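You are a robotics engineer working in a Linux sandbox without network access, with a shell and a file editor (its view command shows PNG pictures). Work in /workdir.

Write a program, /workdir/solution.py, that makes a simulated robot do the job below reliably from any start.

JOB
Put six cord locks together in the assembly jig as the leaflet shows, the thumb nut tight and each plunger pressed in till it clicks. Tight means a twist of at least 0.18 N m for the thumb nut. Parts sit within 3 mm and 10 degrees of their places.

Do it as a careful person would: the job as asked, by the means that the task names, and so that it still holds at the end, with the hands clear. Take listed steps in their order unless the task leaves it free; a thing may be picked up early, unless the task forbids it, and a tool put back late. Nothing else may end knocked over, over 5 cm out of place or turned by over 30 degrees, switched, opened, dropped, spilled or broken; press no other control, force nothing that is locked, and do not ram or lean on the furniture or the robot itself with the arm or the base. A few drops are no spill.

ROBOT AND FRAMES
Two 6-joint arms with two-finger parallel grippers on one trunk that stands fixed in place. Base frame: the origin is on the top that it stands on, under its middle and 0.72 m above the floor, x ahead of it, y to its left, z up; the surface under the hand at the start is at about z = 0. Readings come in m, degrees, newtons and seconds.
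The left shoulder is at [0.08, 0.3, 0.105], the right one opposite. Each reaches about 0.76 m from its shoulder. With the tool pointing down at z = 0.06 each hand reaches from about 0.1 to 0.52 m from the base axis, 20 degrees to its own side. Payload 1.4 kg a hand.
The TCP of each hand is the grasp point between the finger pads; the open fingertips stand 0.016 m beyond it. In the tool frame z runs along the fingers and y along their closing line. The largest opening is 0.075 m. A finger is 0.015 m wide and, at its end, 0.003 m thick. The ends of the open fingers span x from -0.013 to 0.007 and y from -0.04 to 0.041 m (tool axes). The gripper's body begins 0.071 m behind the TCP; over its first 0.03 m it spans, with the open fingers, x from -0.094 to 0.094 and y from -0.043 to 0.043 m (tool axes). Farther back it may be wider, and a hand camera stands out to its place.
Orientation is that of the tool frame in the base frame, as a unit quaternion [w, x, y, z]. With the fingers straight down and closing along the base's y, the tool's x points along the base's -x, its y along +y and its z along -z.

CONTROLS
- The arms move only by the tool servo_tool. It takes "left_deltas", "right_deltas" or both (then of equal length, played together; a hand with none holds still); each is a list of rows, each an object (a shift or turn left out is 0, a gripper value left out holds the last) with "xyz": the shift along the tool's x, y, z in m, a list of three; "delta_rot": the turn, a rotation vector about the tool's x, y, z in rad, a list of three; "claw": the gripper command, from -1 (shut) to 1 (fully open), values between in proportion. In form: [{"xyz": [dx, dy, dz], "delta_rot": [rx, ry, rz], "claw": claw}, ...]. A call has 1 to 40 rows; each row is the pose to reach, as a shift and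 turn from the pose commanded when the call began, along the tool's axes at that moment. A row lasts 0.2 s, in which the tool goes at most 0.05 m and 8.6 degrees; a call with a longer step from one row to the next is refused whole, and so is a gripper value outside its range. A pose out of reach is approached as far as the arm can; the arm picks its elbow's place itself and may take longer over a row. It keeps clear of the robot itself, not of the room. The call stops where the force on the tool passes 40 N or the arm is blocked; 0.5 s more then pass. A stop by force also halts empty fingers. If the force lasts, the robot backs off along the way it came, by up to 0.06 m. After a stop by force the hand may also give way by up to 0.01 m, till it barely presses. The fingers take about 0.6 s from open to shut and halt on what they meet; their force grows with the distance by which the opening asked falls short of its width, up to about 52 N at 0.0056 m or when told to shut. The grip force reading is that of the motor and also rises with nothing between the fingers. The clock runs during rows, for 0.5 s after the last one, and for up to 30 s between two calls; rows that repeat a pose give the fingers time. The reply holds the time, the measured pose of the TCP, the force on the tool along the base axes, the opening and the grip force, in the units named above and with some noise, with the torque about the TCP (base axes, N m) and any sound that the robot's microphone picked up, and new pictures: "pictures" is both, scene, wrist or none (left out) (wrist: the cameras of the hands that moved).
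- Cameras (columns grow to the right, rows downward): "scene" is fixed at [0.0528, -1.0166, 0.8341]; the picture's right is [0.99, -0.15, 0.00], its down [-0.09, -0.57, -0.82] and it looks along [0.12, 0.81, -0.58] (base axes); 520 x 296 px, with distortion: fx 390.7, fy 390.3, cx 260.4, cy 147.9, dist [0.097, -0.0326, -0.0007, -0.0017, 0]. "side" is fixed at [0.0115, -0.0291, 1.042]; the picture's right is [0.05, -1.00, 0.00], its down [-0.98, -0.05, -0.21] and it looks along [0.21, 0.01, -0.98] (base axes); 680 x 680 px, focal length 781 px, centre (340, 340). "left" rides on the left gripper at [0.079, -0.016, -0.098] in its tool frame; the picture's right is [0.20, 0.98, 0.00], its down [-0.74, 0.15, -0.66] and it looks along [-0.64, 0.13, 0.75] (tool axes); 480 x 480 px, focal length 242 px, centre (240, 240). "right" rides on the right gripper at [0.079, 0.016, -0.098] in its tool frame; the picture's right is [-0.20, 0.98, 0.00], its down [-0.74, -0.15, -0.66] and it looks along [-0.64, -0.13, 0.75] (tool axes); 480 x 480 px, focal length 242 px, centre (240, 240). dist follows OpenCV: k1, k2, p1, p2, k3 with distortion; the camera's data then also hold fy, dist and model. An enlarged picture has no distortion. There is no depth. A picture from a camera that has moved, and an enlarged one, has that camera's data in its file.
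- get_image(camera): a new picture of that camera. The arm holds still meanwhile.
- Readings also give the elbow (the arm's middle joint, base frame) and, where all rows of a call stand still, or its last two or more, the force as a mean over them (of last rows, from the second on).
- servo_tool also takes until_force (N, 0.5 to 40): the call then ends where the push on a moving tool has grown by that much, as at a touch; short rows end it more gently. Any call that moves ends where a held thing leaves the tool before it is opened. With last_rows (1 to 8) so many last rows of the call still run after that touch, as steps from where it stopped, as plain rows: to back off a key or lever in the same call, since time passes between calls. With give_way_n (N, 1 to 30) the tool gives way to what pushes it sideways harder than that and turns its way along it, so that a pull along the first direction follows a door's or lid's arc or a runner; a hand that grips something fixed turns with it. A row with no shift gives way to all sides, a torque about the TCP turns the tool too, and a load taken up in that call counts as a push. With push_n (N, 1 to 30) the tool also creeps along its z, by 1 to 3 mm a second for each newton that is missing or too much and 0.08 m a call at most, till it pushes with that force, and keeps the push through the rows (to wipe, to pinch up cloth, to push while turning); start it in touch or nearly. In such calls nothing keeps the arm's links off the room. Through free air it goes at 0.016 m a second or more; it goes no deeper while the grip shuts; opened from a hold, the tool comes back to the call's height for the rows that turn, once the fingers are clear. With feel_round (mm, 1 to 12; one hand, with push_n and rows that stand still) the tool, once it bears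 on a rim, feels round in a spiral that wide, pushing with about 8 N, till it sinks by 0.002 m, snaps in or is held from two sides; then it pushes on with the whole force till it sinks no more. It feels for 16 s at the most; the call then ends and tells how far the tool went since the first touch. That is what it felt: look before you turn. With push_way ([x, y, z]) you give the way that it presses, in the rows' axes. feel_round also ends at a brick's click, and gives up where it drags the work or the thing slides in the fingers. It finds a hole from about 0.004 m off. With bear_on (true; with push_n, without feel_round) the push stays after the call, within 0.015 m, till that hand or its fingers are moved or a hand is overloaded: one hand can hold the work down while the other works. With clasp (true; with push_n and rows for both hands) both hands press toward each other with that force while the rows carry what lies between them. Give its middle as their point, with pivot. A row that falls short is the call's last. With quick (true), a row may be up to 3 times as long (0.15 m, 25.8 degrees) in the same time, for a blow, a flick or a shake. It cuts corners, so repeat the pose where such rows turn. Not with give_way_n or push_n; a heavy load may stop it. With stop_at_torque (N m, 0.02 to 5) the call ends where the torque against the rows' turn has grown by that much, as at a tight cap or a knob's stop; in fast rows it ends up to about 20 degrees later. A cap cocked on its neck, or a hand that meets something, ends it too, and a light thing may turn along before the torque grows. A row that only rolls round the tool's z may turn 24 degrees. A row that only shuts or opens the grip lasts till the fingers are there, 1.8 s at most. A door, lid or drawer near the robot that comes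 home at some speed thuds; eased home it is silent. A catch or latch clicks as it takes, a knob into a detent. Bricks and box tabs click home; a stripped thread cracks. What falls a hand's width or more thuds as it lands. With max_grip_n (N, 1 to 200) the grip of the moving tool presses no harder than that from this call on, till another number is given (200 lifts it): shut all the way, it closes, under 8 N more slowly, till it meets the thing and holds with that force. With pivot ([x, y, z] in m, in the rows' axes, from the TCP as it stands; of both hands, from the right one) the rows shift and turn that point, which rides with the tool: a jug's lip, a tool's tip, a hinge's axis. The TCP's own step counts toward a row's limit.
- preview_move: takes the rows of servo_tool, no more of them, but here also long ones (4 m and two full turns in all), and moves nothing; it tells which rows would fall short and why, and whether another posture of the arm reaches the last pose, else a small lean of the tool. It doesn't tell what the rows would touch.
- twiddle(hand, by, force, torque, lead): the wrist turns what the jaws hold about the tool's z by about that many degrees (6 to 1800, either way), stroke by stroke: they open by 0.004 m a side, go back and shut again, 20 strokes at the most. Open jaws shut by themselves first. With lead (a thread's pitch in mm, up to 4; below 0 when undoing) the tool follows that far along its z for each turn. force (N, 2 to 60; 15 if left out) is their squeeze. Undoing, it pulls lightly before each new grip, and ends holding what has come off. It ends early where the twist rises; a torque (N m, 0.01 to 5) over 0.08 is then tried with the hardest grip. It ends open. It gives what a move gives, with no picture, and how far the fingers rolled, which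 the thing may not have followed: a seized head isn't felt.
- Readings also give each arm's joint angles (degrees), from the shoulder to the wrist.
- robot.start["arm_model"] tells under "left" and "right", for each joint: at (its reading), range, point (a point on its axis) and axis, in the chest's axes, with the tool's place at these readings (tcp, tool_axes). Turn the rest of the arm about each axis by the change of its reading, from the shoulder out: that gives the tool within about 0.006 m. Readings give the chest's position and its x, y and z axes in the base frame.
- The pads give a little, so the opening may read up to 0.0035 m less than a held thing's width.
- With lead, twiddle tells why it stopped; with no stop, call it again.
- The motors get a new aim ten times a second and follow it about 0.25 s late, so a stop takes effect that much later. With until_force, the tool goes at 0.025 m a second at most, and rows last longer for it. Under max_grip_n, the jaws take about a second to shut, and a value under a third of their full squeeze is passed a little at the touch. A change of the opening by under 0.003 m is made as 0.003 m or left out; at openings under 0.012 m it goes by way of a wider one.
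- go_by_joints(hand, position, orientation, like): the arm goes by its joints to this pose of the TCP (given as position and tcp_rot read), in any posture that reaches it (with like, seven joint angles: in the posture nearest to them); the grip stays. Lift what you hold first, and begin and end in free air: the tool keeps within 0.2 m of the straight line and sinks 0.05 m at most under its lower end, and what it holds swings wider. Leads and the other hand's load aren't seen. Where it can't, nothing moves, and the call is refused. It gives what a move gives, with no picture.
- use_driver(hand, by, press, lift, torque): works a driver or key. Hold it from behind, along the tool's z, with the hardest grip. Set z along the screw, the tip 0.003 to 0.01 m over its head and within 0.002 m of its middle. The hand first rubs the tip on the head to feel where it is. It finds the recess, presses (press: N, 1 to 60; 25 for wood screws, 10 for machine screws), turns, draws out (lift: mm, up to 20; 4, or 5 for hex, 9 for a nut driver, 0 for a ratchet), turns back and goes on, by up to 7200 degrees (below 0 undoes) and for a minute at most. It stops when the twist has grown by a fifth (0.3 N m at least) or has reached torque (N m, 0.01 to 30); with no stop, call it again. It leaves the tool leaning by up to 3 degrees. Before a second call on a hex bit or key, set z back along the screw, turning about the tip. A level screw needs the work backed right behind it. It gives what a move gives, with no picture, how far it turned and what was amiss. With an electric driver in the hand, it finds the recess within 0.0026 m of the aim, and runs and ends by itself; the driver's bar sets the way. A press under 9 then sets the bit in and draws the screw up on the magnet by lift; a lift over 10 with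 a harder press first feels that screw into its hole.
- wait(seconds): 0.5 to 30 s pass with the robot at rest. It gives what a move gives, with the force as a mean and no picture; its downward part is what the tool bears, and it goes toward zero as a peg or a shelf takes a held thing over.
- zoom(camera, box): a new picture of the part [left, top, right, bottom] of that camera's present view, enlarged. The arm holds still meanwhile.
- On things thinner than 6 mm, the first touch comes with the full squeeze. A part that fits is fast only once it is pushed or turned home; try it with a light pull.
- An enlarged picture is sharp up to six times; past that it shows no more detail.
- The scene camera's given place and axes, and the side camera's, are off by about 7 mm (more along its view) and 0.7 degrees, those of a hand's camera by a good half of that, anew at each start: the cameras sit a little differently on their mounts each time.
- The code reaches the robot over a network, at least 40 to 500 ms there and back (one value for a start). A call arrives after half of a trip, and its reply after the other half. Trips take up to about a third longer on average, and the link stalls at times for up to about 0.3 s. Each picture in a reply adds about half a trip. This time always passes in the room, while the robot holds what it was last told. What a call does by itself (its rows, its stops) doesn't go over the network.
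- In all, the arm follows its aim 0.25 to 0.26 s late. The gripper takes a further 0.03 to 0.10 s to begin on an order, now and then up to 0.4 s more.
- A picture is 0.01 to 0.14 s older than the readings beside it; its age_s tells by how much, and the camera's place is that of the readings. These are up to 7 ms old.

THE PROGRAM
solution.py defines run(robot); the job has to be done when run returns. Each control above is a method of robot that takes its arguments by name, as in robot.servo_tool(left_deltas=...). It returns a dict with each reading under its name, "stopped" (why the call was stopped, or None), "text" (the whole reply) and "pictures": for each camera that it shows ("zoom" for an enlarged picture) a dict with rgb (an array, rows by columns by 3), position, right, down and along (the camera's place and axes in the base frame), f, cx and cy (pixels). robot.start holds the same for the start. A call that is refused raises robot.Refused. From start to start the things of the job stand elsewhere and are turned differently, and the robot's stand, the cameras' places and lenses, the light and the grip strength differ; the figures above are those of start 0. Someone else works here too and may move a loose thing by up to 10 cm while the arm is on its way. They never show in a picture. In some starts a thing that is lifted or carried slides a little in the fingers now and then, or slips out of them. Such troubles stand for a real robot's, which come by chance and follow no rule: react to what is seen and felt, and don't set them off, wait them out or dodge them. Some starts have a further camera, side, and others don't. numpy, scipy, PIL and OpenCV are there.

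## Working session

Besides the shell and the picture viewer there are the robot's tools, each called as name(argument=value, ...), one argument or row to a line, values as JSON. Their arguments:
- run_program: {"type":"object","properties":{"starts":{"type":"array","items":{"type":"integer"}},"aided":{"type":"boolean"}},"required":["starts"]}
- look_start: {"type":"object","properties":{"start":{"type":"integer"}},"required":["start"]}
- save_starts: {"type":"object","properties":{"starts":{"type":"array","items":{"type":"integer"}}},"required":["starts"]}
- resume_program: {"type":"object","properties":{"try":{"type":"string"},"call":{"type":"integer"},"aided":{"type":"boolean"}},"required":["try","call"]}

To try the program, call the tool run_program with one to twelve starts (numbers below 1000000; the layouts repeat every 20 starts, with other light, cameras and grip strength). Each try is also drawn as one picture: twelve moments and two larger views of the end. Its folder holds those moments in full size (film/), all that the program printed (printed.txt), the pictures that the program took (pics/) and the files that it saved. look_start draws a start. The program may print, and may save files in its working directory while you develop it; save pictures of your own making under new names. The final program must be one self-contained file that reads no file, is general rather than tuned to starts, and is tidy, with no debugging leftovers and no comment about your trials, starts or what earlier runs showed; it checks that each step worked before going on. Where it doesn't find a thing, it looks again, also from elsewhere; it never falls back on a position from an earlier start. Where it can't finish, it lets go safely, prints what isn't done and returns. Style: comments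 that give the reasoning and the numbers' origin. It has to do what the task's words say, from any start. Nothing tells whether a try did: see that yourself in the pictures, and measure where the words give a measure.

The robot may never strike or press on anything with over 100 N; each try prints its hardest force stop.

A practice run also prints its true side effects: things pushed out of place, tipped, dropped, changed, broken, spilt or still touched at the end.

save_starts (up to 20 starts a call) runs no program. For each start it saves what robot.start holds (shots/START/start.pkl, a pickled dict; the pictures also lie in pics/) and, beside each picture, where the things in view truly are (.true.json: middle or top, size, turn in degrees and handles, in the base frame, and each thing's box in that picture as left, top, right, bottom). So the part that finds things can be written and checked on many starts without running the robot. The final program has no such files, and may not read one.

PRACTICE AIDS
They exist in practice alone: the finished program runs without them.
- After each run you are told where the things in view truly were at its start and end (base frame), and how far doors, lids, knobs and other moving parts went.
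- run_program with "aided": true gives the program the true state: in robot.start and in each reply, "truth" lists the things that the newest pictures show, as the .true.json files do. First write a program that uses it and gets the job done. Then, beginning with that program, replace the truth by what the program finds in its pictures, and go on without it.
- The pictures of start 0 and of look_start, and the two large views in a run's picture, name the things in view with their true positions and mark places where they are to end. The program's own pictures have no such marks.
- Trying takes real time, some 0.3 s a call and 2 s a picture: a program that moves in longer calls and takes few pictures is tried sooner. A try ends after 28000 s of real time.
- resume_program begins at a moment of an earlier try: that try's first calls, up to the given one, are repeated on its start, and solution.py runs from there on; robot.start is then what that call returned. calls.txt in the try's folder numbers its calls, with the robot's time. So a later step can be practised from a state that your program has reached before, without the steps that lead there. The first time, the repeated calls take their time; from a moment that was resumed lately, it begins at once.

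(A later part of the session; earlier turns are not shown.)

run_program(
  starts=[221,232,236,220,223,225,228,231],
  aided=false,
)

```text
start 221: the program ran to its end; ended at 1825 s after 1275 calls; force stops 0; side effects: none; picture: runs/042_start221/film.png
truly, at the start (base frame, m): keeper bar middle [0.389, 0.211, 0.006], turned -93.0 degrees; cord lock ball middle [0.259, 0.164, 0.01], turned 113.0 degrees; small spring middle [0.34, 0.144, 0.005], turned 58.0 degrees; cord lock ball middle [0.229, 0.436, 0.01], turned -37.0 degrees; cord lock ball middle [0.419, -0.084, 0.01], turned 97.0 degrees; cord lock ball middle [0.201, 0.306, 0.01], turned -63.0 degrees; cord lock ball middle [0.414, 0.012, 0.01], turned -132.0 degrees; small spring middle [0.447, 0.176, 0.005], turned 165.0 degrees; cord lock ball middle [0.409, -0.031, 0.01], turned -67.0 degrees; thumb nut middle [0.232, -0.116, 0.008], turned -80.0 degrees; loose plunger middle [0.317, -0.202, 0.006], turned 110.0 degrees; loose plunger middle [0.44, -0.144, 0.006], turned 19.0 degrees; loose plunger middle [0.129, 0.041, 0.006], turned -63.0 degrees; loose plunger middle [0.306, 0.084, 0.006], turned -178.0 degrees; loose plunger middle [0.449, -0.211, 0.006], turned -87.0 degrees; loose plunger middle [0.152, -0.141, 0.006], turned 11.0 degrees
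truly, at the end (base frame, m): keeper bar middle [0.22, 0.073, 0.024], turned 90.0 degrees; cord lock ball middle [0.22, 0.145, 0.019], turned 88.0 degrees; cord lock ball middle [0.22, 0.113, 0.019], turned -88.0 degrees; cord lock ball middle [0.22, -0.032, 0.019], turned 90.0 degrees; cord lock ball middle [0.22, 0.177, 0.019], turned -91.0 degrees; cord lock ball middle [0.22, 0.0, 0.019], turned -92.0 degrees; cord lock ball middle [0.22, 0.031, 0.019], turned 88.0 degrees; thumb nut middle [0.22, 0.072, 0.038], turned -112.0 degrees; loose plunger middle [0.22, 0.031, 0.032], turned 87.0 degrees; loose plunger middle [0.22, -0.032, 0.032], turned 90.0 degrees; loose plunger middle [0.22, 0.145, 0.032], turned -92.0 degrees; loose plunger middle [0.22, 0.177, 0.032], turned 89.0 degrees; loose plunger middle [0.534, -0.184, 0.006], turned 80.0 degrees; loose plunger middle [0.22, 0.0, 0.032], turned -92.0 degrees; sample tube middle [0.393, -0.232, 0.033], turned -172.0 degrees; sample tube middle [0.327, -0.232, 0.033], turned 47.0 degrees
ABORT SystemError('time cap')
troubles 10 real 2116 cpu 117

start 232: the program ran to its end; ended at 1901 s after 1219 calls; force stops 0; side effects: none; picture: runs/042_start232/film.png
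truly, at the start (base frame, m): keeper bar middle [0.39, 0.098, 0.006], turned -90.0 degrees; cord lock ball middle [0.465, 0.237, 0.01], turned 68.0 degrees; small spring middle [0.252, 0.211, 0.005], turned -81.0 degrees; cord lock ball middle [0.311, 0.264, 0.01], turned -1.0 degrees; cord lock ball middle [0.071, 0.117, 0.01], turned 143.0 degrees; small spring middle [0.256, 0.066, 0.005], turned -168.0 degrees; cord lock ball middle [0.208, 0.163, 0.01], turned -3.0 degrees; small spring middle [0.24, 0.121, 0.004], turned -90.0 degrees; cord lock ball middle [0.042, -0.121, 0.01], turned 46.0 degrees; small spring middle [0.153, -0.054, 0.005], turned 127.0 degrees; cord lock ball middle [0.263, 0.119, 0.01], turned 94.0 degrees; small spring middle [0.402, -0.095, 0.005], turned -71.0 degrees; thumb nut middle [0.431, -0.266, 0.008], turned -55.0 degrees; loose plunger middle [0.193, -0.26, 0.006], turned -87.0 degrees; loose plunger middle [0.26, -0.004, 0.006], turned 113.0 degrees; loose plunger middle [0.44, 0.042, 0.006], turned -5.0 degrees
truly, at the end (base frame, m): keeper bar middle [0.22, -0.027, 0.024], turned -90.0 degrees; cord lock ball middle [0.22, -0.1, 0.019], turned -91.0 degrees; small spring middle [0.22, 0.045, 0.016], turned 126.0 degrees; cord lock ball middle [0.22, -0.068, 0.019], turned -92.0 degrees; cord lock ball middle [0.22, 0.014, 0.019], turned 89.0 degrees; small spring middle [0.221, 0.078, 0.016], turned 101.0 degrees; cord lock ball middle [0.22, 0.046, 0.019], turned -90.0 degrees; small spring middle [0.22, -0.132, 0.016], turned 78.0 degrees; cord lock ball middle [0.22, -0.132, 0.019], turned 90.0 degrees; small spring middle [0.22, -0.068, 0.016], turned -167.0 degrees; cord lock ball middle [0.22, 0.078, 0.019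], turned 88.0 degrees; small spring middle [0.221, -0.102, 0.016], turned 97.0 degrees; thumb nut middle [0.22, -0.028, 0.038], turned -87.0 degrees; loose plunger middle [0.22, 0.078, 0.032], turned -92.0 degrees; loose plunger middle [0.22, 0.046, 0.032], turned -90.0 degrees; loose plunger middle [0.22, -0.1, 0.032], turned 89.0 degrees
All six cord locks are put together.
troubles 0 real 2181 cpu 89

start 236: the program ran to its end; ended at 1907 s after 1217 calls; force stops 0; side effects: none; picture: runs/042_start236/film.png
truly, at the start (base frame, m): keeper bar middle [0.44, 0.148, 0.006], turned -90.0 degrees; cord lock ball middle [0.312, 0.209, 0.01], turned 114.0 degrees; small spring middle [0.497, -0.193, 0.005], turned 39.0 degrees; cord lock ball middle [0.413, 0.321, 0.01], turned 140.0 degrees; small spring middle [0.447, -0.179, 0.005], turned -103.0 degrees; cord lock ball middle [0.225, 0.077, 0.01], turned -161.0 degrees; cord lock ball middle [0.344, 0.021, 0.01], turned -24.0 degrees; cord lock ball middle [0.451, -0.035, 0.01], turned -170.0 degrees; cord lock ball middle [0.158, 0.049, 0.01], turned -89.0 degrees; thumb nut middle [0.153, -0.172, 0.008], turned -83.0 degrees; loose plunger middle [0.261, 0.28, 0.006], turned 160.0 degrees; loose plunger middle [0.2, -0.042, 0.006], turned 131.0 degrees; loose plunger middle [0.448, -0.072, 0.006], turned 152.0 degrees; loose plunger middle [0.48, -0.226, 0.006], turned 116.0 degrees; loose plunger middle [0.499, -0.093, 0.006], turned -31.0 degrees; loose plunger middle [0.235, -0.217, 0.006], turned -108.0 degrees
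truly, at the end (base frame, m): keeper bar middle [0.27, 0.023, 0.024], turned 90.0 degrees; cord lock ball middle [0.27, 0.128, 0.019], turned 90.0 degrees; cord lock ball middle [0.27, -0.082, 0.019], turned 87.0 degrees; cord lock ball middle [0.27, 0.096, 0.019], turned -90.0 degrees; cord lock ball middle [0.27, 0.064, 0.019], turned -90.0 degrees; cord lock ball middle [0.27, -0.018, 0.019], turned -89.0 degrees; cord lock ball middle [0.27, -0.05, 0.019], turned -91.0 degrees; thumb nut middle [0.27, 0.023, 0.038], turned -36.0 degrees; loose plunger middle [0.27, 0.128, 0.032], turned 90.0 degrees; loose plunger middle [0.27, -0.082, 0.032], turned -93.0 degrees; loose plunger middle [0.27, 0.096, 0.032], turned -90.0 degrees; loose plunger middle [0.27, -0.018, 0.032], turned 92.0 degrees; loose plunger middle [0.27, 0.064, 0.032], turned -90.0 degrees; loose plunger middle [0.27, -0.05, 0.032], turned -91.0 degrees; sample tube middle [0.245, -0.351, 0.033], turned -31.0 degrees; sample tube middle [0.245, -0.282, 0.033], turned 141.0 degrees
All six cord locks are put together.
troubles 0 real 2163 cpu 97

start 220: the program ran to its end; ended at 1846 s after 1381 calls; force stops 0; side effects: none; picture: runs/042_start220/film.png
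truly, at the start (base frame, m): keeper bar middle [0.39, 0.098, 0.006], turned -90.0 degrees; cord lock ball middle [0.442, 0.092, 0.01], turned -42.0 degrees; cord lock ball middle [0.205, 0.182, 0.01], turned 73.0 degrees; cord lock ball middle [0.233, 0.309, 0.01], turned 35.0 degrees; small spring middle [0.467, -0.262, 0.005], turned -94.0 degrees; cord lock ball middle [0.191, 0.134, 0.009], turned 77.0 degrees; cord lock ball middle [0.337, -0.031, 0.01], turned -153.0 degrees; cord lock ball middle [0.394, -0.177, 0.01], turned -115.0 degrees; thumb nut middle [0.242, -0.21, 0.008], turned 103.0 degrees; loose plunger middle [0.148, 0.219, 0.006], turned -16.0 degrees; loose plunger middle [0.264, -0.024, 0.006], turned 167.0 degrees; loose plunger middle [0.419, -0.069, 0.006], turned 51.0 degrees; loose plunger middle [0.164, -0.045, 0.006], turned 70.0 degrees; loose plunger middle [0.42, -0.233, 0.006], turned 146.0 degrees; loose plunger middle [0.075, -0.09, 0.006], turned -165.0 degrees; sample tube middle [0.393, -0.332, 0.033], turned -172.0 degrees
truly, at the end (base frame, m): keeper bar middle [0.221, -0.027, 0.024], turned -90.0 degrees; cord lock ball middle [0.22, 0.078, 0.019], turned -91.0 degrees; cord lock ball middle [0.22, 0.014, 0.019], turned 89.0 degrees; cord lock ball middle [0.22, -0.1, 0.019], turned -90.0 degrees; small spring middle [0.22, -0.069, 0.016], turned 70.0 degrees; cord lock ball middle [0.22, 0.046, 0.019], turned -91.0 degrees; cord lock ball middle [0.22, -0.068, 0.019], turned -90.0 degrees; cord lock ball middle [0.22, -0.132, 0.019], turned -90.0 degrees; thumb nut middle [0.22, -0.028, 0.038], turned 82.0 degrees; loose plunger middle [0.22, -0.068, 0.032], turned -90.0 degrees; loose plunger middle [0.22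, 0.078, 0.032], turned -91.0 degrees; loose plunger middle [0.22, -0.1, 0.032], turned 89.0 degrees; loose plunger middle [0.22, 0.046, 0.032], turned 89.0 degrees; loose plunger middle [0.22, 0.014, 0.032], turned -92.0 degrees; loose plunger middle [0.22, -0.132, 0.032], turned 90.0 degrees; sample tube middle [0.261, -0.333, 0.033], turned -78.0 degrees
All six cord locks are put together.
troubles 1 real 2176 cpu 116

start 223: the program ran to its end; ended at 2530 s after 1611 calls; force stops 0; side effects: none; picture: runs/042_start223/film.png
truly, at the start (base frame, m): keeper bar middle [0.44, 0.148, 0.006], turned -90.0 degrees; cord lock ball middle [0.373, 0.017, 0.01], turned -128.0 degrees; small spring middle [0.193, 0.127, 0.005], turned 90.0 degrees; cord lock ball middle [0.499, 0.163, 0.01], turned 68.0 degrees; small spring middle [0.499, -0.029, 0.005], turned -162.0 degrees; cord lock ball middle [0.324, -0.055, 0.01], turned -90.0 degrees; small spring middle [0.185, 0.176, 0.005], turned 45.0 degrees; cord lock ball middle [0.384, 0.343, 0.01], turned -12.0 degrees; small spring middle [0.316, 0.039, 0.005], turned 45.0 degrees; cord lock ball middle [0.312, 0.079, 0.01], turned -140.0 degrees; small spring middle [0.187, -0.039, 0.005], turned -83.0 degrees; cord lock ball middle [0.231, 0.099, 0.01], turned 46.0 degrees; small spring middle [0.466, -0.178, 0.005], turned -130.0 degrees; thumb nut middle [0.134, -0.199, 0.008], turned 28.0 degrees; loose plunger middle [0.173, 0.027, 0.006], turned -79.0 degrees; loose plunger middle [0.49, -0.096, 0.006], turned 90.0 degrees
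truly, at the end (base frame, m): keeper bar middle [0.27, 0.023, 0.024], turned 90.0 degrees; cord lock ball middle [0.27, -0.018, 0.019], turned 89.0 degrees; small spring middle [0.271, 0.126, 0.016], turned 169.0 degrees; cord lock ball middle [0.27, -0.083, 0.019], turned 88.0 degrees; small spring middle [0.271, -0.018, 0.016], turned -169.0 degrees; cord lock ball middle [0.27, -0.05, 0.019], turned -91.0 degrees; small spring middle [0.27, 0.097, 0.016], turned -2.0 degrees; cord lock ball middle [0.27, 0.128, 0.019], turned -90.0 degrees; small spring middle [0.27, 0.062, 0.016], turned 178.0 degrees; cord lock ball middle [0.27, 0.096, 0.019], turned 88.0 degrees; small spring middle [0.269, -0.051, 0.016], turned -174.0 degrees; cord lock ball middle [0.27, 0.063, 0.019], turned -89.0 degrees; small spring middle [0.27, -0.082, 0.016], turned -161.0 degrees; thumb nut middle [0.27, 0.023, 0.038], turned 82.0 degrees; loose plunger middle [0.27, 0.128, 0.032], turned 90.0 degrees; loose plunger middle [0.27, 0.063, 0.032], turned -89.0 degrees
All six cord locks are put together.
troubles 4 real 2635 cpu 134

start 225: the program ran to its end; ended at 1606 s after 1241 calls; force stops 0; side effects: none; picture: runs/042_start225/film.png
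truly, at the start (base frame, m): keeper bar middle [0.431, 0.219, 0.006], turned -90.0 degrees; cord lock ball middle [0.199, 0.1, 0.01], turned 65.0 degrees; cord lock ball middle [0.495, 0.066, 0.01], turned 85.0 degrees; cord lock ball middle [0.197, 0.188, 0.01], turned -75.0 degrees; cord lock ball middle [0.493, 0.161, 0.01], turned 41.0 degrees; cord lock ball middle [0.2, 0.282, 0.01], turned 54.0 degrees; cord lock ball middle [0.323, -0.029, 0.01], turned -115.0 degrees; small spring middle [0.493, -0.083, 0.005], turned 76.0 degrees; thumb nut middle [0.195, 0.047, 0.008], turned 79.0 degrees; loose plunger middle [0.284, 0.26, 0.006], turned -178.0 degrees; loose plunger middle [0.218, -0.22, 0.006], turned 140.0 degrees; loose plunger middle [0.459, -0.127, 0.006], turned 100.0 degrees; loose plunger middle [0.494, -0.19, 0.006], turned -34.0 degrees; loose plunger middle [0.496, -0.143, 0.006], turned 80.0 degrees; loose plunger middle [0.196, -0.049, 0.006], turned -107.0 degrees; sample tube middle [0.377, -0.282, 0.033], turned 47.0 degrees
truly, at the end (base frame, m): keeper bar middle [0.27, 0.023, 0.024], turned 90.0 degrees; cord lock ball middle [0.27, 0.095, 0.019], turned 88.0 degrees; cord lock ball middle [0.27, -0.051, 0.019], turned -89.0 degrees; cord lock ball middle [0.27, 0.128, 0.019], turned -90.0 degrees; cord lock ball middle [0.27, -0.083, 0.019], turned -90.0 degrees; cord lock ball middle [0.27, 0.064, 0.019], turned -90.0 degrees; cord lock ball middle [0.27, -0.018, 0.019], turned -90.0 degrees; thumb nut middle [0.27, 0.023, 0.038], turned 47.0 degrees; loose plunger middle [0.27, 0.128, 0.032], turned 90.0 degrees; loose plunger middle [0.27, -0.083, 0.032], turned 90.0 degrees; loose plunger middle [0.27, -0.051, 0.032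], turned 89.0 degrees; loose plunger middle [0.27, -0.018, 0.032], turned -88.0 degrees; loose plunger middle [0.27, 0.064, 0.032], turned -90.0 degrees; loose plunger middle [0.27, 0.095, 0.032], turned 87.0 degrees; sample tube middle [0.245, -0.351, 0.033], turned -31.0 degrees; sample tube middle [0.245, -0.282, 0.033], turned 141.0 degrees
All six cord locks are put together.
troubles 1 real 1937 cpu 95

start 228: the program ran to its end; ended at 920 s after 514 calls; force stops 0; side effects: none; picture: runs/042_start228/film.png
truly, at the start (base frame, m): keeper bar middle [0.431, 0.173, 0.006], turned -94.0 degrees; cord lock ball middle [0.288, 0.272, 0.01], turned 92.0 degrees; cord lock ball middle [0.491, 0.153, 0.01], turned -6.0 degrees; cord lock ball middle [0.352, 0.294, 0.01], turned 133.0 degrees; small spring middle [0.48, 0.044, 0.005], turned -123.0 degrees; cord lock ball middle [0.323, -0.101, 0.01], turned 74.0 degrees; small spring middle [0.497, -0.021, 0.005], turned 152.0 degrees; cord lock ball middle [0.186, -0.143, 0.01], turned 135.0 degrees; small spring middle [0.496, -0.174, 0.005], turned -9.0 degrees; cord lock ball middle [0.307, 0.09, 0.01], turned -131.0 degrees; small spring middle [0.379, 0.036, 0.005], turned -39.0 degrees; thumb nut middle [0.109, -0.139, 0.008], turned 117.0 degrees; loose plunger middle [0.298, 0.202, 0.006], turned 172.0 degrees; loose plunger middle [0.453, 0.008, 0.006], turned -166.0 degrees; loose plunger middle [0.247, -0.168, 0.006], turned -1.0 degrees; loose plunger middle [0.187, 0.035, 0.006], turned -120.0 degrees
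truly, at the end (base frame, m): keeper bar middle [0.431, 0.173, 0.006], turned -94.0 degrees; cord lock ball middle [0.27, 0.128, 0.019], turned -91.0 degrees; small spring middle [0.149, -0.083, 0.005], turned 97.0 degrees; cord lock ball middle [0.27, -0.018, 0.019], turned -90.0 degrees; small spring middle [0.237, 0.05, 0.005], turned -118.0 degrees; cord lock ball middle [0.27, 0.063, 0.019], turned 90.0 degrees; small spring middle [0.48, 0.044, 0.005], turned -123.0 degrees; cord lock ball middle [0.329, -0.084, 0.01], turned -16.0 degrees; small spring middle [0.497, -0.021, 0.005], turned 152.0 degrees; cord lock ball middle [0.202, -0.158, 0.01], turned -69.0 degrees; small spring middle [0.496, -0.174, 0.005], turned -9.0 degrees; cord lock ball middle [0.27, 0.095, 0.019], turned 90.0 degrees; small spring middle [0.379, 0.036, 0.005], turned -39.0 degrees; thumb nut middle [0.109, -0.139, 0.008], turned 117.0 degrees; loose plunger middle [0.298, 0.202, 0.006], turned 172.0 degrees; loose plunger middle [0.453, 0.008, 0.006], turned -166.0 degrees
ABORT SystemError('time cap')
troubles 10 real 969 cpu 84

start 231: the program ran to its end; ended at 2065 s after 1236 calls; force stops 0; side effects: none; picture: runs/042_start231/film.png
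truly, at the start (base frame, m): keeper bar middle [0.44, 0.148, 0.006], turned -90.0 degrees; cord lock ball middle [0.307, 0.104, 0.01], turned 173.0 degrees; small spring middle [0.496, 0.088, 0.005], turned -96.0 degrees; cord lock ball middle [0.499, 0.267, 0.01], turned 146.0 degrees; small spring middle [0.37, 0.138, 0.01], turned -22.0 degrees; cord lock ball middle [0.328, 0.053, 0.01], turned -110.0 degrees; small spring middle [0.487, -0.171, 0.005], turned 123.0 degrees; cord lock ball middle [0.204, 0.002, 0.01], turned 157.0 degrees; small spring middle [0.498, 0.131, 0.005], turned -155.0 degrees; cord lock ball middle [0.218, 0.213, 0.01], turned 65.0 degrees; small spring middle [0.216, 0.067, 0.005], turned 68.0 degrees; cord lock ball middle [0.259, 0.282, 0.01], turned 72.0 degrees; small spring middle [0.488, 0.003, 0.005], turned -56.0 degrees; thumb nut middle [0.168, -0.086, 0.008], turned 40.0 degrees; loose plunger middle [0.09, 0.011, 0.006], turned 162.0 degrees; loose plunger middle [0.125, -0.092, 0.006], turned -95.0 degrees
truly, at the end (base frame, m): keeper bar middle [0.27, 0.023, 0.024], turned -90.0 degrees; cord lock ball middle [0.27, 0.095, 0.019], turned 88.0 degrees; small spring middle [0.27, 0.095, 0.016], turned -118.0 degrees; cord lock ball middle [0.27, -0.05, 0.019], turned 90.0 degrees; small spring middle [0.27, 0.128, 0.016], turned 23.0 degrees; cord lock ball middle [0.27, -0.082, 0.019], turned 88.0 degrees; cord lock ball middle [0.27, -0.019, 0.019], turned -90.0 degrees; small spring middle [0.27, -0.019, 0.016], turned -125.0 degrees; cord lock ball middle [0.27, 0.063, 0.019], turned -91.0 degrees; small spring middle [0.27, 0.064, 0.016], turned 142.0 degrees; cord lock ball middle [0.27, 0.127, 0.019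], turned -90.0 degrees; small spring middle [0.27, -0.05, 0.016], turned -101.0 degrees; thumb nut middle [0.27, 0.022, 0.038], turned 144.0 degrees; loose plunger middle [0.27, 0.063, 0.032], turned -91.0 degrees; loose plunger middle [0.27, -0.05, 0.032], turned -91.0 degrees; loose plunger middle [0.27, -0.082, 0.032], turned 88.0 degrees
All six cord locks are put together.
troubles 1 real 2291 cpu 105
```

```bash
cd /workdir; grep TROUBLE runs/042_*/log.txt; cat lg
```

```text
runs/042_start220/log.txt:1060 TROUBLE the plunger has swung in the fingers
runs/042_start221/log.txt:1069 TROUBLE the right arm can't get there
runs/042_start221/log.txt:1259 TROUBLE no hand can get at the plunger
runs/042_start221/log.txt:1261 TROUBLE no hand can get at the plunger
runs/042_start221/log.txt:1263 TROUBLE no hand can get at the plunger
runs/042_start221/log.txt:1265 TROUBLE no hand can get at the plunger
runs/042_start221/log.txt:1267 TROUBLE no hand can get at the plunger
runs/042_start221/log.txt:1269 TROUBLE no hand can get at the plunger
runs/042_start221/log.txt:1271 TROUBLE no hand can get at the plunger
runs/042_start221/log.txt:1273 TROUBLE no hand can get at the plunger
runs/042_start221/log.txt:1275 TROUBLE no hand can get at the plunger
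runs/042_start223/log.txt:248 TROUBLE the ball isn't where it was
runs/042_start223/log.txt:414 TROUBLE the left arm can't get there
runs/042_start223/log.txt:817 TROUBLE the fingers don't have the spring
runs/042_start223/log.txt:939 TROUBLE the fingers don't have the spring
runs/042_start225/log.txt:406 TROUBLE the thumb nut doesn't go in
runs/042_start228/log.txt:209 TROUBLE the fingers don't have the ball
runs/042_start228/log.txt:221 TROUBLE the fingers don't have the ball
runs/042_start228/log.txt:247 TROUBLE something is in the way of the right hand
runs/042_start228/log.txt:274 TROUBLE something is in the way of the right hand
runs/042_start228/log.txt:345 TROUBLE something is in the way of the right hand
runs/042_start228/log.txt:371 TROUBLE the fingers don't have the ball
runs/042_start228/log.txt:436 TROUBLE the fingers don't have the ball
runs/042_start228/log.txt:467 TROUBLE the fingers don't have the ball
runs/042_start228/log.txt:495 TROUBLE the fingers don't have the ball
runs/042_start228/log.txt:514 TROUBLE the fingers don't have the ball
runs/042_start231/log.txt:965 TROUBLE a part has slipped out of the right hand
#!/bin/sh
# lg RUN FROM TO [grep -v pattern]
sed 's/np.float64//;s/array//;s/  */ /g;s/\[ /[/g' /workdir/runs/$1/log.txt | awk -v a=$2 -v b=$3 '$1+0>=a && $1+0<=b' | grep -v "inspect.*None$\| ck " | grep -v "${4:-zzzz}" | cut -c1-${W:-130}
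```

```bash
cd /workdir && cat src/i_scene.py src/j_plan.py
```

```text
# ---------------------------------------------------------------------------------------------
# What stands where, and how much room an arm has
# ---------------------------------------------------------------------------------------------

MAST = np.vstack([beads([0, 0, 0], [0, 0, 40], 54), beads([0, 0, 100], [0, 0, 600], 24)])
SURELY_CLEAR = 18       # of the robot itself, in the scale of body_room
TUBE_HEIGHT = 74        # the sample tubes are 66 mm high, and nothing else near them is higher
LEAFLET_LEAN = .35      # mm back for each mm up; the stands lean a little more than that


def solid(place, half_x, half_y, corner, top):
    """An upright block with round corners, as one row of numbers."""
    return np.r_[origin(place)[:2], yaw_of(place), half_x, half_y, corner, top]


def beside(solids, points):
    """The level distance from each point to each block; negative inside."""
    return level_distance(np.atleast_2d(solids).T, points[..., :1], points[..., 1:2])


def level_distance(blocks, x, y):
    middle_x, middle_y, yaw, half_x, half_y, corner, _ = blocks
    dx, dy = x - middle_x, y - middle_y
    u = abs(dx * np.cos(yaw) + dy * np.sin(yaw)) - half_x + corner
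    v = abs(dy * np.cos(yaw) - dx * np.sin(yaw)) - half_y + corner
    return np.hypot(np.maximum(u, 0), np.maximum(v, 0)) + np.minimum(np.maximum(u, v), 0) - corner


def solid_around(points):
    (x, y), size, angle = cv2.minAreaRect(points[:, :2].astype(np.float32))
    half = np.array(size) / 2
    blocks = [solid(flat(x, y, angle * DEG), *half, share * half.min(), points[:, 2].max())
              for share in (1, .5, 0)]
    return next(block for block in blocks if beside(block, points).max() < .8)


def distance_field(occupied):
    """For each cell of 2 mm, how far it is outside the occupied cells (negative inside)."""
    out, within = (cv2.distanceTransform(m.astype(np.uint8), cv2.DIST_L2, 5) for m in (~occupied, occupied))
    return np.clip(2 * (out - within), -99, 99)


class Part:
    def __init__(self, shape, place):
        self.shape, self.place = shape, place
        self.station = None     # where along the jig it sits as the leaflet wants it
        self.fast = False       # tight, or clicked in
        self.failures = 0

    @property
    def fitted(self):
        return self.station is not None

    @property
    def place(self):
        return self._place

    @place.setter
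    def place(self, place):
        self._place, self.middle = place, carry(place, self.shape.middle)[0]
        self.solids = [solid_around(carry(place, hull)) for hull in self.shape.hulls]


class Scene:
    def __init__(self, fixtures):
        self.fixtures, self.parts = fixtures, []
        self.tubes = self.walls = self.side_wall = None

    @property
    def jig(self):
        return self.fixtures['jig']

    def solids(self, without=()):
        """The jig with its tabs, posts, pins and stud, the trays, the arms' plates, the parts."""
        rows = [solid(self.fixtures[name], width / 2, long / 2, 0, top)
                for name, (width, long, top) in FIXTURES.items()]
        on_jig = [(0, 10, 10, 10, POST_TOP), (0, 3, 3, 3, STUD_TIP)]
        for end in (-1, 1):
            on_jig += [(128 * end, 6.5, 6.5, 6.5, POST_TOP), (128 * end, 3, 3, 3, PIN_TIP),
                       (150 * end, 12, 10, 0, 5), (150 * end, 5, 5, 5, 8)]
            rows.append(solid(flat(60, 300 * end, 0), 35, 101, 0, 5))
        rows += [solid(self.jig @ shift(y * Y), *rest) for y, *rest in on_jig]
        return np.array(rows + [s for part in self.parts if part not in without for s in part.solids])

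    def floor(self, point):
        """The height of what a loose part would rest on there. None fits within 2 mm of a wall."""
        solids = self.solids([part for part in self.parts if part.shape is not BAR])
        top = solids[beside(solids, point) < 2, 6].max(initial=0)
        for name, places, depth in (('jig', POCKETS, SEAT - FOOT_DROP), ('ball tray', TRAY_POCKETS, 5)):
            pockets = carry(self.fixtures[name], np.outer(places, Y))
            if top < POST_TOP and length(pockets[:, :2] - point[:2]).min() < 9:
                return depth
        return top

    def credible(self, view, shape, place):
        """Whether this can be a loose part: it is none of those in the jig, nor a dark socket."""
        middle, eye = carry(place, shape.middle)[0], origin(view.camera)
        ends = carry(place, [0 * Z, PLUNGER_LENGTH * Z])
        behind = ends + (ends - eye) * (ends[:, 2:] - BAR_TOP) / (eye[2] - ends[:, 2:])
        return not any(part.shape is shape and length((part.middle - middle)[:2]) < 6
                       or part.shape is BALL and shape is PLUNGER and length((behind - part.middle)[:, :2]).max() < 9
                       for part in self.parts if part.fitted)

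    def off_walls(self, shape, place):
        """A pose that reaches into a fixture's side is a little wrong: this moves it out."""
        middle, points = carry(place, shape.middle), carry(place, shape.points)
        for block in self.solids([part for part in self.parts if part.shape is not BAR]):
            depth = -beside(block, points[points[:, 2] < block[6] - 1]).min(initial=0)
            if 0 < depth < 3 and beside(block, middle) > 0:
                way = beside(block, middle + np.eye(3)) - beside(block, middle - np.eye(3))
                place = shift(depth * unit(way[:, 0])) @ place
        return place

    def map_tall_things(self, views):
        """What hides the mat from every view, at the bench and 50 mm above it, is that high."""
        points = map_points(2, 0)
        unknown = (beside(self.solids(), points).min(-1) > 2) & (points[..., 0] > 60)
        feet, heads = ((unknown & (least_unlike_mat(views, points + z * Z) > .1)).astype(np.uint8)
                       for z in (2, 50))
        # Wide patches that run off the far side of the map are the leaflets' stands.
        wide = cv2.morphologyEx(feet, cv2.MORPH_OPEN, np.ones((17, 17)))
        _, labels = cv2.connectedComponents(wide)
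        walls = np.isin(labels, labels[:, -1][labels[:, -1] > 0])
        self.walls = distance_field(np.logical_or.accumulate(walls, axis=1))
        heads &= cv2.dilate(feet & (self.walls > 4), disc(8)) & (self.walls > 4)
        tall = cv2.morphologyEx(heads, cv2.MORPH_OPEN, disc(6)) | wide & (self.walls > 4)
        # Green and clear things stand among them too, so the gaps between them count as taken.
        self.tubes = distance_field(cv2.morphologyEx(tall, cv2.MORPH_CLOSE, disc(30)) > 0)
        # On the left the mat ends at a wall, which may run 3 degrees askew.
        x, y = np.meshgrid(np.arange(100, 451, 50.), np.arange(400, 900, 2.))
        beyond = (least_unlike_mat(views, np.dstack([x, y, 0 * x])) > .1).astype(np.uint8)
        self.side_wall = np.percentile(y[cv2.erode(beyond, np.ones((21, 1))).argmax(0), 0], 75) - 20 - 10

    def off_tall_things(self, points):
        cells = (points[..., :2] - MAP_CORNER) / 2
        mapped = sample(np.minimum(self.tubes, self.walls), cells, cv2.BORDER_REPLICATE)
        return np.minimum(mapped, self.side_wall - points[..., 1])

    def free_spots(self, solids, feet):
        """A dozen well separated places with the most bare bench around them, in easy reach."""
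        points = map_points(10, 0).reshape(-1, 3)
        out = np.min([length(points - foot) for foot in feet], 0)
        points = points[(out > 170) & (out < 420) & (points[:, 0] > 110) & (abs(points[:, 1]) < 420)]
        free = np.min([beside(solids, points).min(1), self.off_tall_things(points) - 30,
                       length(points) - 100], 0)
        spots = []
        while len(spots) < 12 and free.max() > 18:
            spots.append(points[free.argmax()])
            free[length(points - spots[-1]) < 85] = 0
        return np.array(spots)

    def room(self, balls, solids):
        """How far each set of balls stays off everything. Heights are surer than level places,
        and touching a top does no harm, so a gap above something counts threefold."""
        x, y, z, radius = balls.reshape(-1, 4).T.astype(np.float32, order='C')
        low = z - radius

        def off(field, x):
            cells = (np.stack([x, y], -1) - MAP_CORNER) / 2
            return sample(field, cells, cv2.BORDER_REPLICATE) - radius - 4

        tubes = np.maximum(off(self.tubes, x), low - TUBE_HEIGHT)
        gaps = np.min([tubes, off(self.walls, x - LEAFLET_LEAN * z), self.side_wall - y - radius,
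                       6 * (low - radius / 6)], 0)
        near = np.flatnonzero(low < solids[:, 6].max() + 5)
        blocks = solids.astype(np.float32)[:, :, None]
        span = np.hypot(blocks[:, 3], blocks[:, 4]) + 15 + radius[near]
        block, ball = np.nonzero((low[near] < blocks[:, 6] + 5) & (abs(x[near] - blocks[:, 0]) < span)
                                 & (abs(y[near] - blocks[:, 1]) < span))
        blocks, ball = blocks[block, :, 0].T, near[ball]
        level, above = level_distance(blocks, x[ball], y[ball]), z[ball] - blocks[6]
        gap = np.hypot(np.maximum(level, 0), np.maximum(above, 0)) + np.minimum(np.maximum(level, above), 0)
        np.minimum.at(gaps, ball, np.maximum(gap - radius[ball], 3 * (above - radius[ball])))
        return np.minimum(gaps.reshape(balls.shape[:-1]).min(-1), 15)

    def sight_room(self, point, cameras):
        """How far each camera's line of sight to a point stays off what stands around it."""
        line = point + unit(origin(cameras) - point)[..., None, :] * np.r_[0:40:3, 40:100:8][:, None]
        solids = self.solids()
        return self.room(np.concatenate([line, np.ones(line.shape[:-1] + (1,))], -1),
                         solids[beside(solids, point) > 0])


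def least_unlike_mat(views, points):
    """For each point, the least that any view there differs from the mat, by its colour or by being
    far darker than a shadow; 1 if unseen."""
    least = np.ones(points.shape[:-1], np.float32)
    for view in views:
        near = length(points - origin(view.camera)) < 420
        red, blue, light = view.tints()
        darkness = ramp(cv2.morphologyEx(light, cv2.MORPH_CLOSE, np.ones((41, 41))) - light, .5, 4)
        likeness = np.maximum(1 - np.hypot(red, blue) - darkness, .1) * view.open_part(3)
        least[near] = np.minimum(least[near], 1 - sample(likeness, view.pixels(points[near])))
    return least


def arm_balls(arm, joints):
    """The palm, the camera's stalk, the wrist with the forearm, and the upper arm with its foot."""
    links = [arm.foot @ link for link in link_poses(joints)]
    tool = links[5] @ TOOL_AT_ZERO
    return (moved(tool, np.vstack([palm(), [-20, 0, -20, 30]])), moved(tool, camera_stalk(arm.side)),
            np.concatenate([moved(links[3], WRIST), moved(links[2], FOREARM)], -2),
            np.concatenate([moved(links[0], UPPER_ARM[:2]), moved(links[1], UPPER_ARM[2:])], -2))


def body_room(arm, joints):
    """Room to the robot itself. preview_move shows that the robot keeps its palm up to 50 mm off
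    its upper arm and 20 mm off the mast; the gaps are scaled so that 10 is mostly enough."""
    hand, camera, forearm, upper_arm = arm_balls(arm, joints)
    other = np.vstack(arm_balls(arm, PARKED * arm.mirror)) * [1, -1, 1, 1]
    moving = np.concatenate([hand[..., ::2, :], camera[..., -1:, :], forearm], -2)
    room = np.min([(separation(hand, upper_arm) - 10) / 4, separation(camera, upper_arm) + 3,
                   separation(moving, MAST) / 2.5, separation(moving, other[::2]) - 25], 0)
    for refused in arm.refused:
        room[(room <= SURELY_CLEAR) & (abs(joints - refused).max(-1) < 12 * DEG)] = 0
    for bump in arm.bumps:
        room[abs(joints - bump)[..., :3].max(-1) < 4 * DEG] = 0
    return room
# ---------------------------------------------------------------------------------------------
# Planning: ways, viewpoints, grasps
# ---------------------------------------------------------------------------------------------

NO_LOAD = np.zeros((0, 4))


def arm_room(scene, solids, arm, joints, gap, load=NO_LOAD):
    """The room that the whole arm and its load have in each posture; -99 where it is out of reach."""
    room = np.full(len(joints), -99.)
    possible = joint_room(joints) > 2 * DEG
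    if possible.any():
        joints = joints[possible]
        hand = np.vstack([fingers(gap), palm(), camera_stalk(arm.side), load])
        balls = np.concatenate([moved(arm.tool_at(joints), hand), arm_balls(arm, joints)[2]], -2)
        room[possible] = np.minimum(scene.room(balls, solids), 2 * body_room(arm, joints) - 10)
    return room


def plan_way(scene, solids, arm, goal, gap, load=NO_LOAD):
    """The lowest clear way to a posture: up by the shoulder, across, and down again.
    What is carried low doesn't bounce far if it slips."""
    if joint_room(goal) <= 2 * DEG:
        raise Trouble(f"the {arm.hand} arm can't get there")
    start, ways = np.clip(arm.joints, LOWEST + 2.1 * DEG, HIGHEST - 2.1 * DEG), []
    enough = min(10, arm_room(scene, solids, arm, np.array([start, goal]), gap, load).min() - 1)
    drawn_in = np.r_[(start[0] + goal[0]) / 2, PARKED[1:5], (start[5] + goal[5]) / 2]
    for detour, lift in itertools.product(([], [drawn_in], [PARKED * arm.mirror]), (0, 3, 6, 10, 15, 22)):
        rise = np.eye(6)[1] * -lift * DEG
        stops = [start] + ([start + rise] + detour + [goal + rise] if lift else detour) + [goal]
        way = np.vstack([joint_steps(a, b) for a, b in zip(stops, stops[1:])])
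        fine = np.linspace(way[:-1], way[1:], 4, endpoint=False).reshape(-1, 6)
        room = arm_room(scene, solids, arm, fine, gap, load).min()
        if room < enough:
            ways.append((room, way))
        elif arm.allows(way):
            return way
    for room, way in sorted(ways, key=lambda entry: -entry[0]):
        if room > 2 and arm.allows(way):
            return way
    raise Trouble(f'the {arm.hand} arm has no clear way')


def sight_cost(scene, cameras, point, side):
    """How poor a view of a point is: far, with things between, or not from the side that is asked
    for (a direction; None for any steep one)."""
    rays = origin(cameras) - point
    slant = np.arccos(unit(rays) @ (Z if side is None else side)) / DEG
    cost = length(rays) / 30 + (np.maximum(slant - 15, 0) / 5 if side is None else slant / 3)
    return cost + 8 * ramp(scene.sight_room(point, cameras), 6, -2)


def plan_look(scene, arms, point, side):
    """The arm and posture for a close and open view of a point."""
    yaw, lean, pitch, ahead, below = grid(np.arange(0, 360, 20) * DEG, np.array([0, 15, 30]) * DEG,
                                          [0, -25 * DEG], [45, 0], [62, 85, 112])
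    choices = []
    for arm in arms:
        outward = unit(np.cross(point - origin(arm.foot), Z))
        tools = (shift(point) @ turn(outward, lean) @ turn(Z, yaw) @ turn(Y, pitch) @ TOOL_DOWN
                 @ shift(-np.c_[ahead, 0 * ahead, below]))
        joints = arm.joints_for(tools)
        cost = sight_cost(scene, tools @ arm.mount(), point, side) + abs(joints - arm.joints).max(1)
        choices += [(c, arm, j) for c, j in zip(cost, joints) if joint_room(j) > 3 * DEG]
    solids = scene.solids()
    for _, arm, joints in sorted(choices, key=lambda choice: choice[0]):
        if arm_room(scene, solids, arm, joints[None], WIDEST)[0] >= 10:
            return arm, joints
    raise Trouble('no hand gets a view there')


HOVER = 22          # a hand comes straight down, and leaves straight up, by this much
LEAST_SPARE = 5     # open fingers stand at least this much wider than the part
REGRASP = 6         # what setting a part down on the way costs, in the units of hand_cost


class Grips:
    """Every way to pinch a part: the tool's pose in the part's frame, the width, how poor it is."""

    def __init__(self, shape, rests, *pinches):
        self.rests = rests      # how it may be set down on the way, upright first
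        tools, costs = [], []
        for frames, pitches, offsets, depth, cost in pinches:
            # The fingers close along a frame's y and reach past its origin by the depth.
            index, pitch, flip, offset = grid(range(len(frames)), pitches, [0, np.pi], offsets)
            tools.append(np.array(frames)[index] @ turn(Y, pitch * DEG) @ turn(Z, flip) @ TOOL_DOWN
                         @ shift(np.outer(-offset, X) + (depth - TIP) * Z))
            costs.append(cost + abs(offset - offsets[0]) / 6)
        self.tools, self.costs = np.vstack(tools), np.concatenate(costs)
        self.widths = np.ptp(self.tools[:, :3, 1] @ shape.points.T, axis=1).round()


def spun(height, *spins):
    return [flat(0, 0, spin * DEG, height) for spin in spins]


ALL_ROUND, ALL_SPINS = range(0, 360, 3), range(0, 180, 15)
UPRIGHT, END_TO_END = np.eye(4), turn(X, 90 * DEG)
GRIPS = {
    BALL: Grips(BALL, [UPRIGHT, *turn(X, [90 * DEG, -90 * DEG])],
                (spun(0, 0), range(-24, 25, 3), [0, -3, 3], 0, 0),      # by its flats
                (spun(0, 0), ALL_ROUND, [0, -3, 3], 3, 0),
                (spun(0, 45, 68, 90, 112, 135), ALL_ROUND, [0, -3, 3], 3.5, 2),
                ([END_TO_END], range(0, 360, 15), [0], 4, 2)),
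    PLUNGER: Grips(PLUNGER, [UPRIGHT, *turn(Y, [84 * DEG, -84 * DEG]), *turn(X, [79 * DEG, -79 * DEG])],
                   (spun(HEAD, 0, 90), ALL_ROUND, [0, -3.5, 3.5], 3, 0),    # by its head
                   (spun(HEAD, 30, 60, 120, 150), [0], [0], 3, 2),
                   ([shift(10.6 * Z) @ END_TO_END], range(0, 360, 15), [0], 3, 4)),
    SPRING: Grips(SPRING, [UPRIGHT, *turn(Y, [90 * DEG, -90 * DEG])],
                  (spun(3.2, *ALL_SPINS), range(-30, 31, 6), [2, -2], 1.8, 0),
                  (spun(3, 0) + spun(0, 0), ALL_ROUND, [0, -4.5, 4.5], 1.6, 1),
                  ([END_TO_END], range(0, 360, 15), [0], 2, 4)),
    NUT: Grips(NUT, [UPRIGHT, *turn(Y, [90 * DEG, -90 * DEG])],
               (spun(11, *ALL_SPINS), range(-24, 25, 6), [0], 4, 0),
               (spun(11, 0, 90), ALL_ROUND, [0], 4, 1)),
    BAR: Grips(BAR, [UPRIGHT], *[([flat(0, y, 90 * DEG, -4)], range(-24, 25, 6), [0], 3.5, abs(y) / 8)
                                 for y in range(-45, 46, 15)])}


def rough_grips(part):
    """Pinches from above, leaning any way, that will do to get a part out of an awkward place."""
    level = pose(part.place[:3, :3].T, part.shape.middle) @ np.array(spun(0, *ALL_SPINS))
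    grips = Grips(part.shape, [pose(part.place[:3, :3])],
                  *[(level @ turn(X, lean * DEG), range(-30, 31, 15), [0, -4, 4], depth, abs(lean) / 8 + 3 - depth)
                    for lean in range(-24, 25, 12) for depth in (3, 1.5, 0)])
    grips.costs += (grips.widths - grips.widths.min()) / 2      # the fingers turn a part to its narrow side
    return grips


# One pick and one release. 'last' tells that the release is the part's place in the jig.
Move = namedtuple('Move', 'cost arm grip width release last')


def headroom(tools):
    """How far the hand could sink before the fingertips are 1.2 mm, or its body 5 mm, off the bench."""
    balls = np.vstack([fingers(20), palm(), camera_stalk(1), camera_stalk(-1)])
    return (tools[:, 2, :3] @ balls[:, :3].T - 7 / 6 * balls[:, 3]).min(1) + tools[:, 2, 3] - 1


def hand_cost(scene, solids, arm, tools, widths):
    """How awkward it is to pick or release in these poses; infinite where it can't be done."""
    costs = np.full(len(tools), np.inf)
    down = np.flatnonzero(tools[:, 2, 2] < -.5)
    down = down[headroom(tools[down]) > -.5]
    for width in np.unique(widths[down]):
        some = down[widths[down] == width]
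        joints = arm.joints_for(tools[some])
        slack = np.minimum(joint_room(joints), joint_room(arm.joints_for(shift(HOVER * Z) @ tools[some])))
        some, joints, slack = (values[slack > 3 * DEG] for values in (some, joints, slack))
        room = np.minimum(arm_room(scene, solids, arm, joints, width + LEAST_SPARE),
                          scene.room(moved(tools[some], fingers(width)), solids) + 1)
        costs[some] = np.where(room > .5, 12 / np.maximum(room, .5) + 10 * DEG / slack, np.inf)
    return costs


def gentle_releases(shape, rest, grips):
    """How to set a part down at the origin with each grip: its pose when let go, and the cost.
    Where the hand would meet the bench, the part is left leaning a little, or a little above it."""
    leans = np.array([0, -5, 5, -10, 10, -15, 15])
    places, costs = [], []
    for lean in leans:
        turns = pose((rest @ grips @ turn(Y, lean * DEG) @ inverse(grips))[:, :3, :3])
        place = laid_down(shape, turns, np.zeros(3), .3)
        drop = np.maximum(.5 - headroom(place @ grips), 0)
        places.append(shift(np.outer(drop, Z)) @ place)
        costs.append((lean / 5) ** 2 + (drop / 1.5) ** 2 + 100 * abs((rest @ grips)[:, 2, 1]) ** 2)
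    best = np.argmin(costs, 0), np.arange(len(grips))
    return np.array(places)[best], np.array(costs)[best]


class Transfer:
    """Plans how one part gets to its place, if need be by way of free spots on the bench."""

    def __init__(self, scene, arms, part, goals, luck):
        self.scene, self.arms, self.part, self.luck = scene, arms, part, luck
        self.solids, self.grips = scene.solids([part]), GRIPS[part.shape]
        self.spots = scene.free_spots(self.solids, [origin(arm.foot) for arm in arms])
        self.endings = {arm: self.best_endings(arm, goals) for arm in arms}

    def cost(self, arm, places, chosen):
        tools = places @ self.grips.tools[chosen]
        costs = hand_cost(self.scene, self.solids, arm, tools, self.grips.widths[chosen])
        # After failures the choice is shaken up, so that the same thing isn't tried for ever.
        return costs + 1 + tools[:, 2, 2] + self.part.failures * self.luck.random(len(costs))

    def pick_cost(self, arm, place, chosen):
        """For picking up, it also counts whether the hand's camera sees the part, and from above."""
        costs = self.cost(arm, place, chosen) + self.grips.costs[chosen]
        if (possible := np.isfinite(costs)).any():
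            cameras = place @ self.grips.tools[chosen][possible] @ arm.mount()
            middle = carry(place, self.part.shape.middle)[0]
            costs[possible] += (8 * ramp(self.scene.sight_room(middle, cameras), 4, -1)
                                + 6 * ramp(unit(origin(cameras) - middle)[:, 2], .55, .25))
        return costs

    def best_endings(self, arm, goals):
        """For each grip, the best of the goals (pairs of pose and cost) and what it costs."""
        shape, slant = self.part.shape, 180 - tilt_of(self.grips.tools) / DEG
        costs = np.full((len(goals), len(slant)), np.inf)
        for row, (goal, cost) in zip(costs, goals):
            # Closing across the jig, the camera looks along it and sees both its long rims.
            askew = abs(self.grips.tools[:, :3, 1] @ goal[:3, :3].T @ self.scene.jig[:3, 1])
            chosen = np.flatnonzero((slant < (1 if shape is NUT else 25))
                                    & (askew < (.3 if shape in (NUT, SPRING) else 2)))
            row[chosen] = cost + self.cost(arm, goal, chosen) + (slant / 6 + 3 * askew)[chosen]
        return np.array([goal for goal, _ in goals])[costs.argmin(0)], costs.min(0)

    def direct_moves(self, place):
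        grips = self.grips
        for arm, (goals, endings) in self.endings.items():
            chosen = np.flatnonzero(np.isfinite(endings))
            costs = self.pick_cost(arm, place, chosen) + endings[chosen]
            if np.isfinite(costs).any():
                k = chosen[costs.argmin()]
                yield Move(costs.min(), arm, grips.tools[k], grips.widths[k], goals[k], True)

    def staging_moves(self, place, rests):
        """Moves that set the part down elsewhere, each with the pose it will come to rest in."""
        grips, shape = self.grips, self.part.shape
        spot, yaw = grid(range(len(self.spots)), np.arange(0, 360, 30) * DEG)
        stages = flat(*self.spots[spot, :2].T, yaw)
        for arm in self.arms:
            picks = self.pick_cost(arm, place, slice(None))
            chosen = np.flatnonzero(np.isfinite(picks))
            for rest in rests if len(chosen) else ():
                releases, costs = gentle_releases(shape, rest, grips.tools[chosen])
                costs += picks[chosen]
                for k in [k for k in np.argsort(costs)[:4] if costs[k] < 30]:
                    totals = (costs[k] + self.cost(arm, stages @ releases[k], np.full(len(stages), chosen[k]))
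                              + length(origin(stages) - origin(place)) / 400)
                    for n in np.flatnonzero(np.isfinite(totals)):
                        yield (Move(totals[n] + REGRASP, arm, grips.tools[chosen[k]], grips.widths[chosen[k]],
                                    stages[n] @ releases[k], False),
                               stages[n] @ laid_down(shape, rest[None], np.zeros(3), 0)[0])

    def first_moves(self, place, stops):
        """Moves that begin a way with so many stops, each with the cost of the whole way."""
        if stops == 0:
            return list(self.direct_moves(place))
        options = self.staging_moves(place, self.grips.rests[:1] if stops == 1 else self.grips.rests)
        moves, tried = [], []
        for move, resting in sorted(options, key=lambda option: option[0].cost):
            if not any(np.allclose(resting, other, atol=.6) for other in tried):
                tried.append(resting)
                if onward := [later.cost for later in self.first_moves(resting, stops - 1)]:
                    moves.append(move._replace(cost=move.cost + min(onward)))
            if len(moves) == 4 or len(tried) == 40 // stops:
                break
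        return moves

    def rough_moves(self):
        """If nothing else helps, the soft wrist lets the fingers brush past what is beside the part."""
        self.grips = rough_grips(self.part)
        for _ in range(4):
            if moves := [move for move, _ in self.staging_moves(self.part.place, self.grips.rests)]:
                return moves
            self.solids[:, 3:6] = np.maximum(self.solids[:, 3:6] - .8, 0)
        return []

    def lies_free(self):
        return min(beside(self.solids, self.part.middle).min(), self.scene.off_tall_things(self.part.middle) - 30) > 25

    def plan(self):
        moves = []
        for stops in range(3):
            moves += self.first_moves(self.part.place, stops)
            if any(move.cost < 16 * (stops + 1) for move in moves):
                break
        if not moves or self.part.failures > 2 and not self.lies_free() and self.luck.random() < .4:
            moves = self.rough_moves() or moves
        if not moves:
            raise Trouble(f'no hand can get at the {self.part.shape.name}')
        return min(moves, key=lambda move: move.cost)
```

```bash
cd /workdir && ./lg 042_start221 1030 1110 "lag"; echo; ./lg 042_start221 1250 1275 lag
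```

```text
1031 line [-0.66 0.11 -0.21] [0.05 0.12 0.05]
1033 line [-0.4 0.27 -0.25] [0.19 0.13 0.17]
1034 at [-0.91 -0.05 -0.95] 1.10
1039 head 22.50 0.71
1045 press 0 [-0.2 0.33 -1.19] 2.00 False
1046 press 3 [-0.5 0.57 -1.87] 2.00 False
1047 press 6 [-0.23 -0.23 -1.87] 3.30 False
1048 press 9 [-0.78 1.13 -2.41] 8.60 False
1049 press 12 [-0.15 1.07 -2.74] 9.00 False
1050 press 15 [-0.19 1.02 -2.78] 10.40 False
1051 press 18 [0.08 1.28 -3.19] 13.40 False
1052 press 21 [-0. 1.29 -3.43] 14.10 False
1053 press 24 [-0.14 0.83 -4.33] 16.60 True
1057 head 21.50 0.80
1057 move plunger [135.22 -138.21 6.05] 19.24 right False [-0.99 -0. 0.1 ]
1063 track 0.70 0.90 [0.06 -1.66 -0.01]
1069 inspect [135.27 -139.84 6.04] 0.00 ('plunger', ([136.51, -137.93, 6.05]), (84.0), np.float64(0.76))
1069 TROUBLE the right arm can't get there
1069 move plunger [136.51 -137.93 6.05] 31.25 right False [-0.99 0. 0.1 ]
1070 move plunger [136.51 -137.93 6.05] 30.38 left False [-0.99 0. 0.1 ]
1077 track 0.73 0.90 [-3.61 -0.96 0.32]
1080 track 0.75 0.92 [-0.16 0.08 0.01]
1085 track 0.72 0.83 [0.22 -0.19 -0.01]
1085 down [-0.47 0.45 0.17]
1092 hold 11.30 0.96 [-0.72 0.27 0.03] [4.3 -2.46 1.33]
1100 inspect [119.85 -120.35 5.74] 0.00 ('plunger', ([118.84, -120.36, 6.05]), (83.0), np.float64(0.69))
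1100 move plunger [118.84 -120.36 6.05] 20.96 right False [-0.99 -0. 0.1 ]
1105 track 0.89 0.75 [-0.86 -0.46 -0. ]
1110 track 0.84 0.65 [-0.41 0.09 -0. ]
1110 down [-0.02 0.17 -0.39]

1250 press 9 [-0.64 -0.54 -2.72] 9.50 False
1251 press 12 [-0.33 -0.79 -3.04] 12.40 False
1252 press 15 [-0.4 -0.72 -3.3 ] 13.90 False
1253 press 18 [-0.64 -0.95 -4.23] 16.00 True
1257 head 22.25 0.66
1259 inspect [514.19 -181.97 5.83] 0.00 ('plunger', ([514.81, -183.87, 5.83]), (79.0), np.float64(0.84))
1259 TROUBLE no hand can get at the plunger
1261 inspect [514.81 -183.87 5.83] 0.00 ('plunger', ([514.81, -183.81, 5.83]), (79.0), np.float64(0.79))
1261 TROUBLE no hand can get at the plunger
1263 inspect [514.81 -183.81 5.83] 0.00 ('plunger', ([514.67, -183.13, 5.83]), (79.0), np.float64(0.82))
1263 TROUBLE no hand can get at the plunger
1265 inspect [514.67 -183.13 5.83] 0.00 ('plunger', ([514.35, -182.23, 5.83]), (79.0), np.float64(0.8))
1265 TROUBLE no hand can get at the plunger
1267 inspect [514.35 -182.23 5.83] 0.00 ('plunger', ([513.8 , -181.53, 5.83]), (79.0), np.float64(0.8))
1267 TROUBLE no hand can get at the plunger
1269 inspect [513.8 -181.53 5.83] 0.00 ('plunger', ([514.09, -181.56, 5.83]), (79.0), np.float64(0.82))
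1269 TROUBLE no hand can get at the plunger
1271 inspect [514.09 -181.56 5.83] 0.00 ('plunger', ([514.46, -184.15, 5.83]), (79.0), np.float64(0.82))
1271 TROUBLE no hand can get at the plunger
1273 inspect [514.46 -184.15 5.83] 0.00 ('plunger', ([514.55, -184.06, 5.83]), (79.0), np.float64(0.83))
1273 TROUBLE no hand can get at the plunger
1275 inspect [514.55 -184.06 5.83] 0.00 ('plunger', ([514.44, -181.8 , 5.83]), (79.0), np.float64(0.8))
1275 TROUBLE no hand can get at the plunger
```

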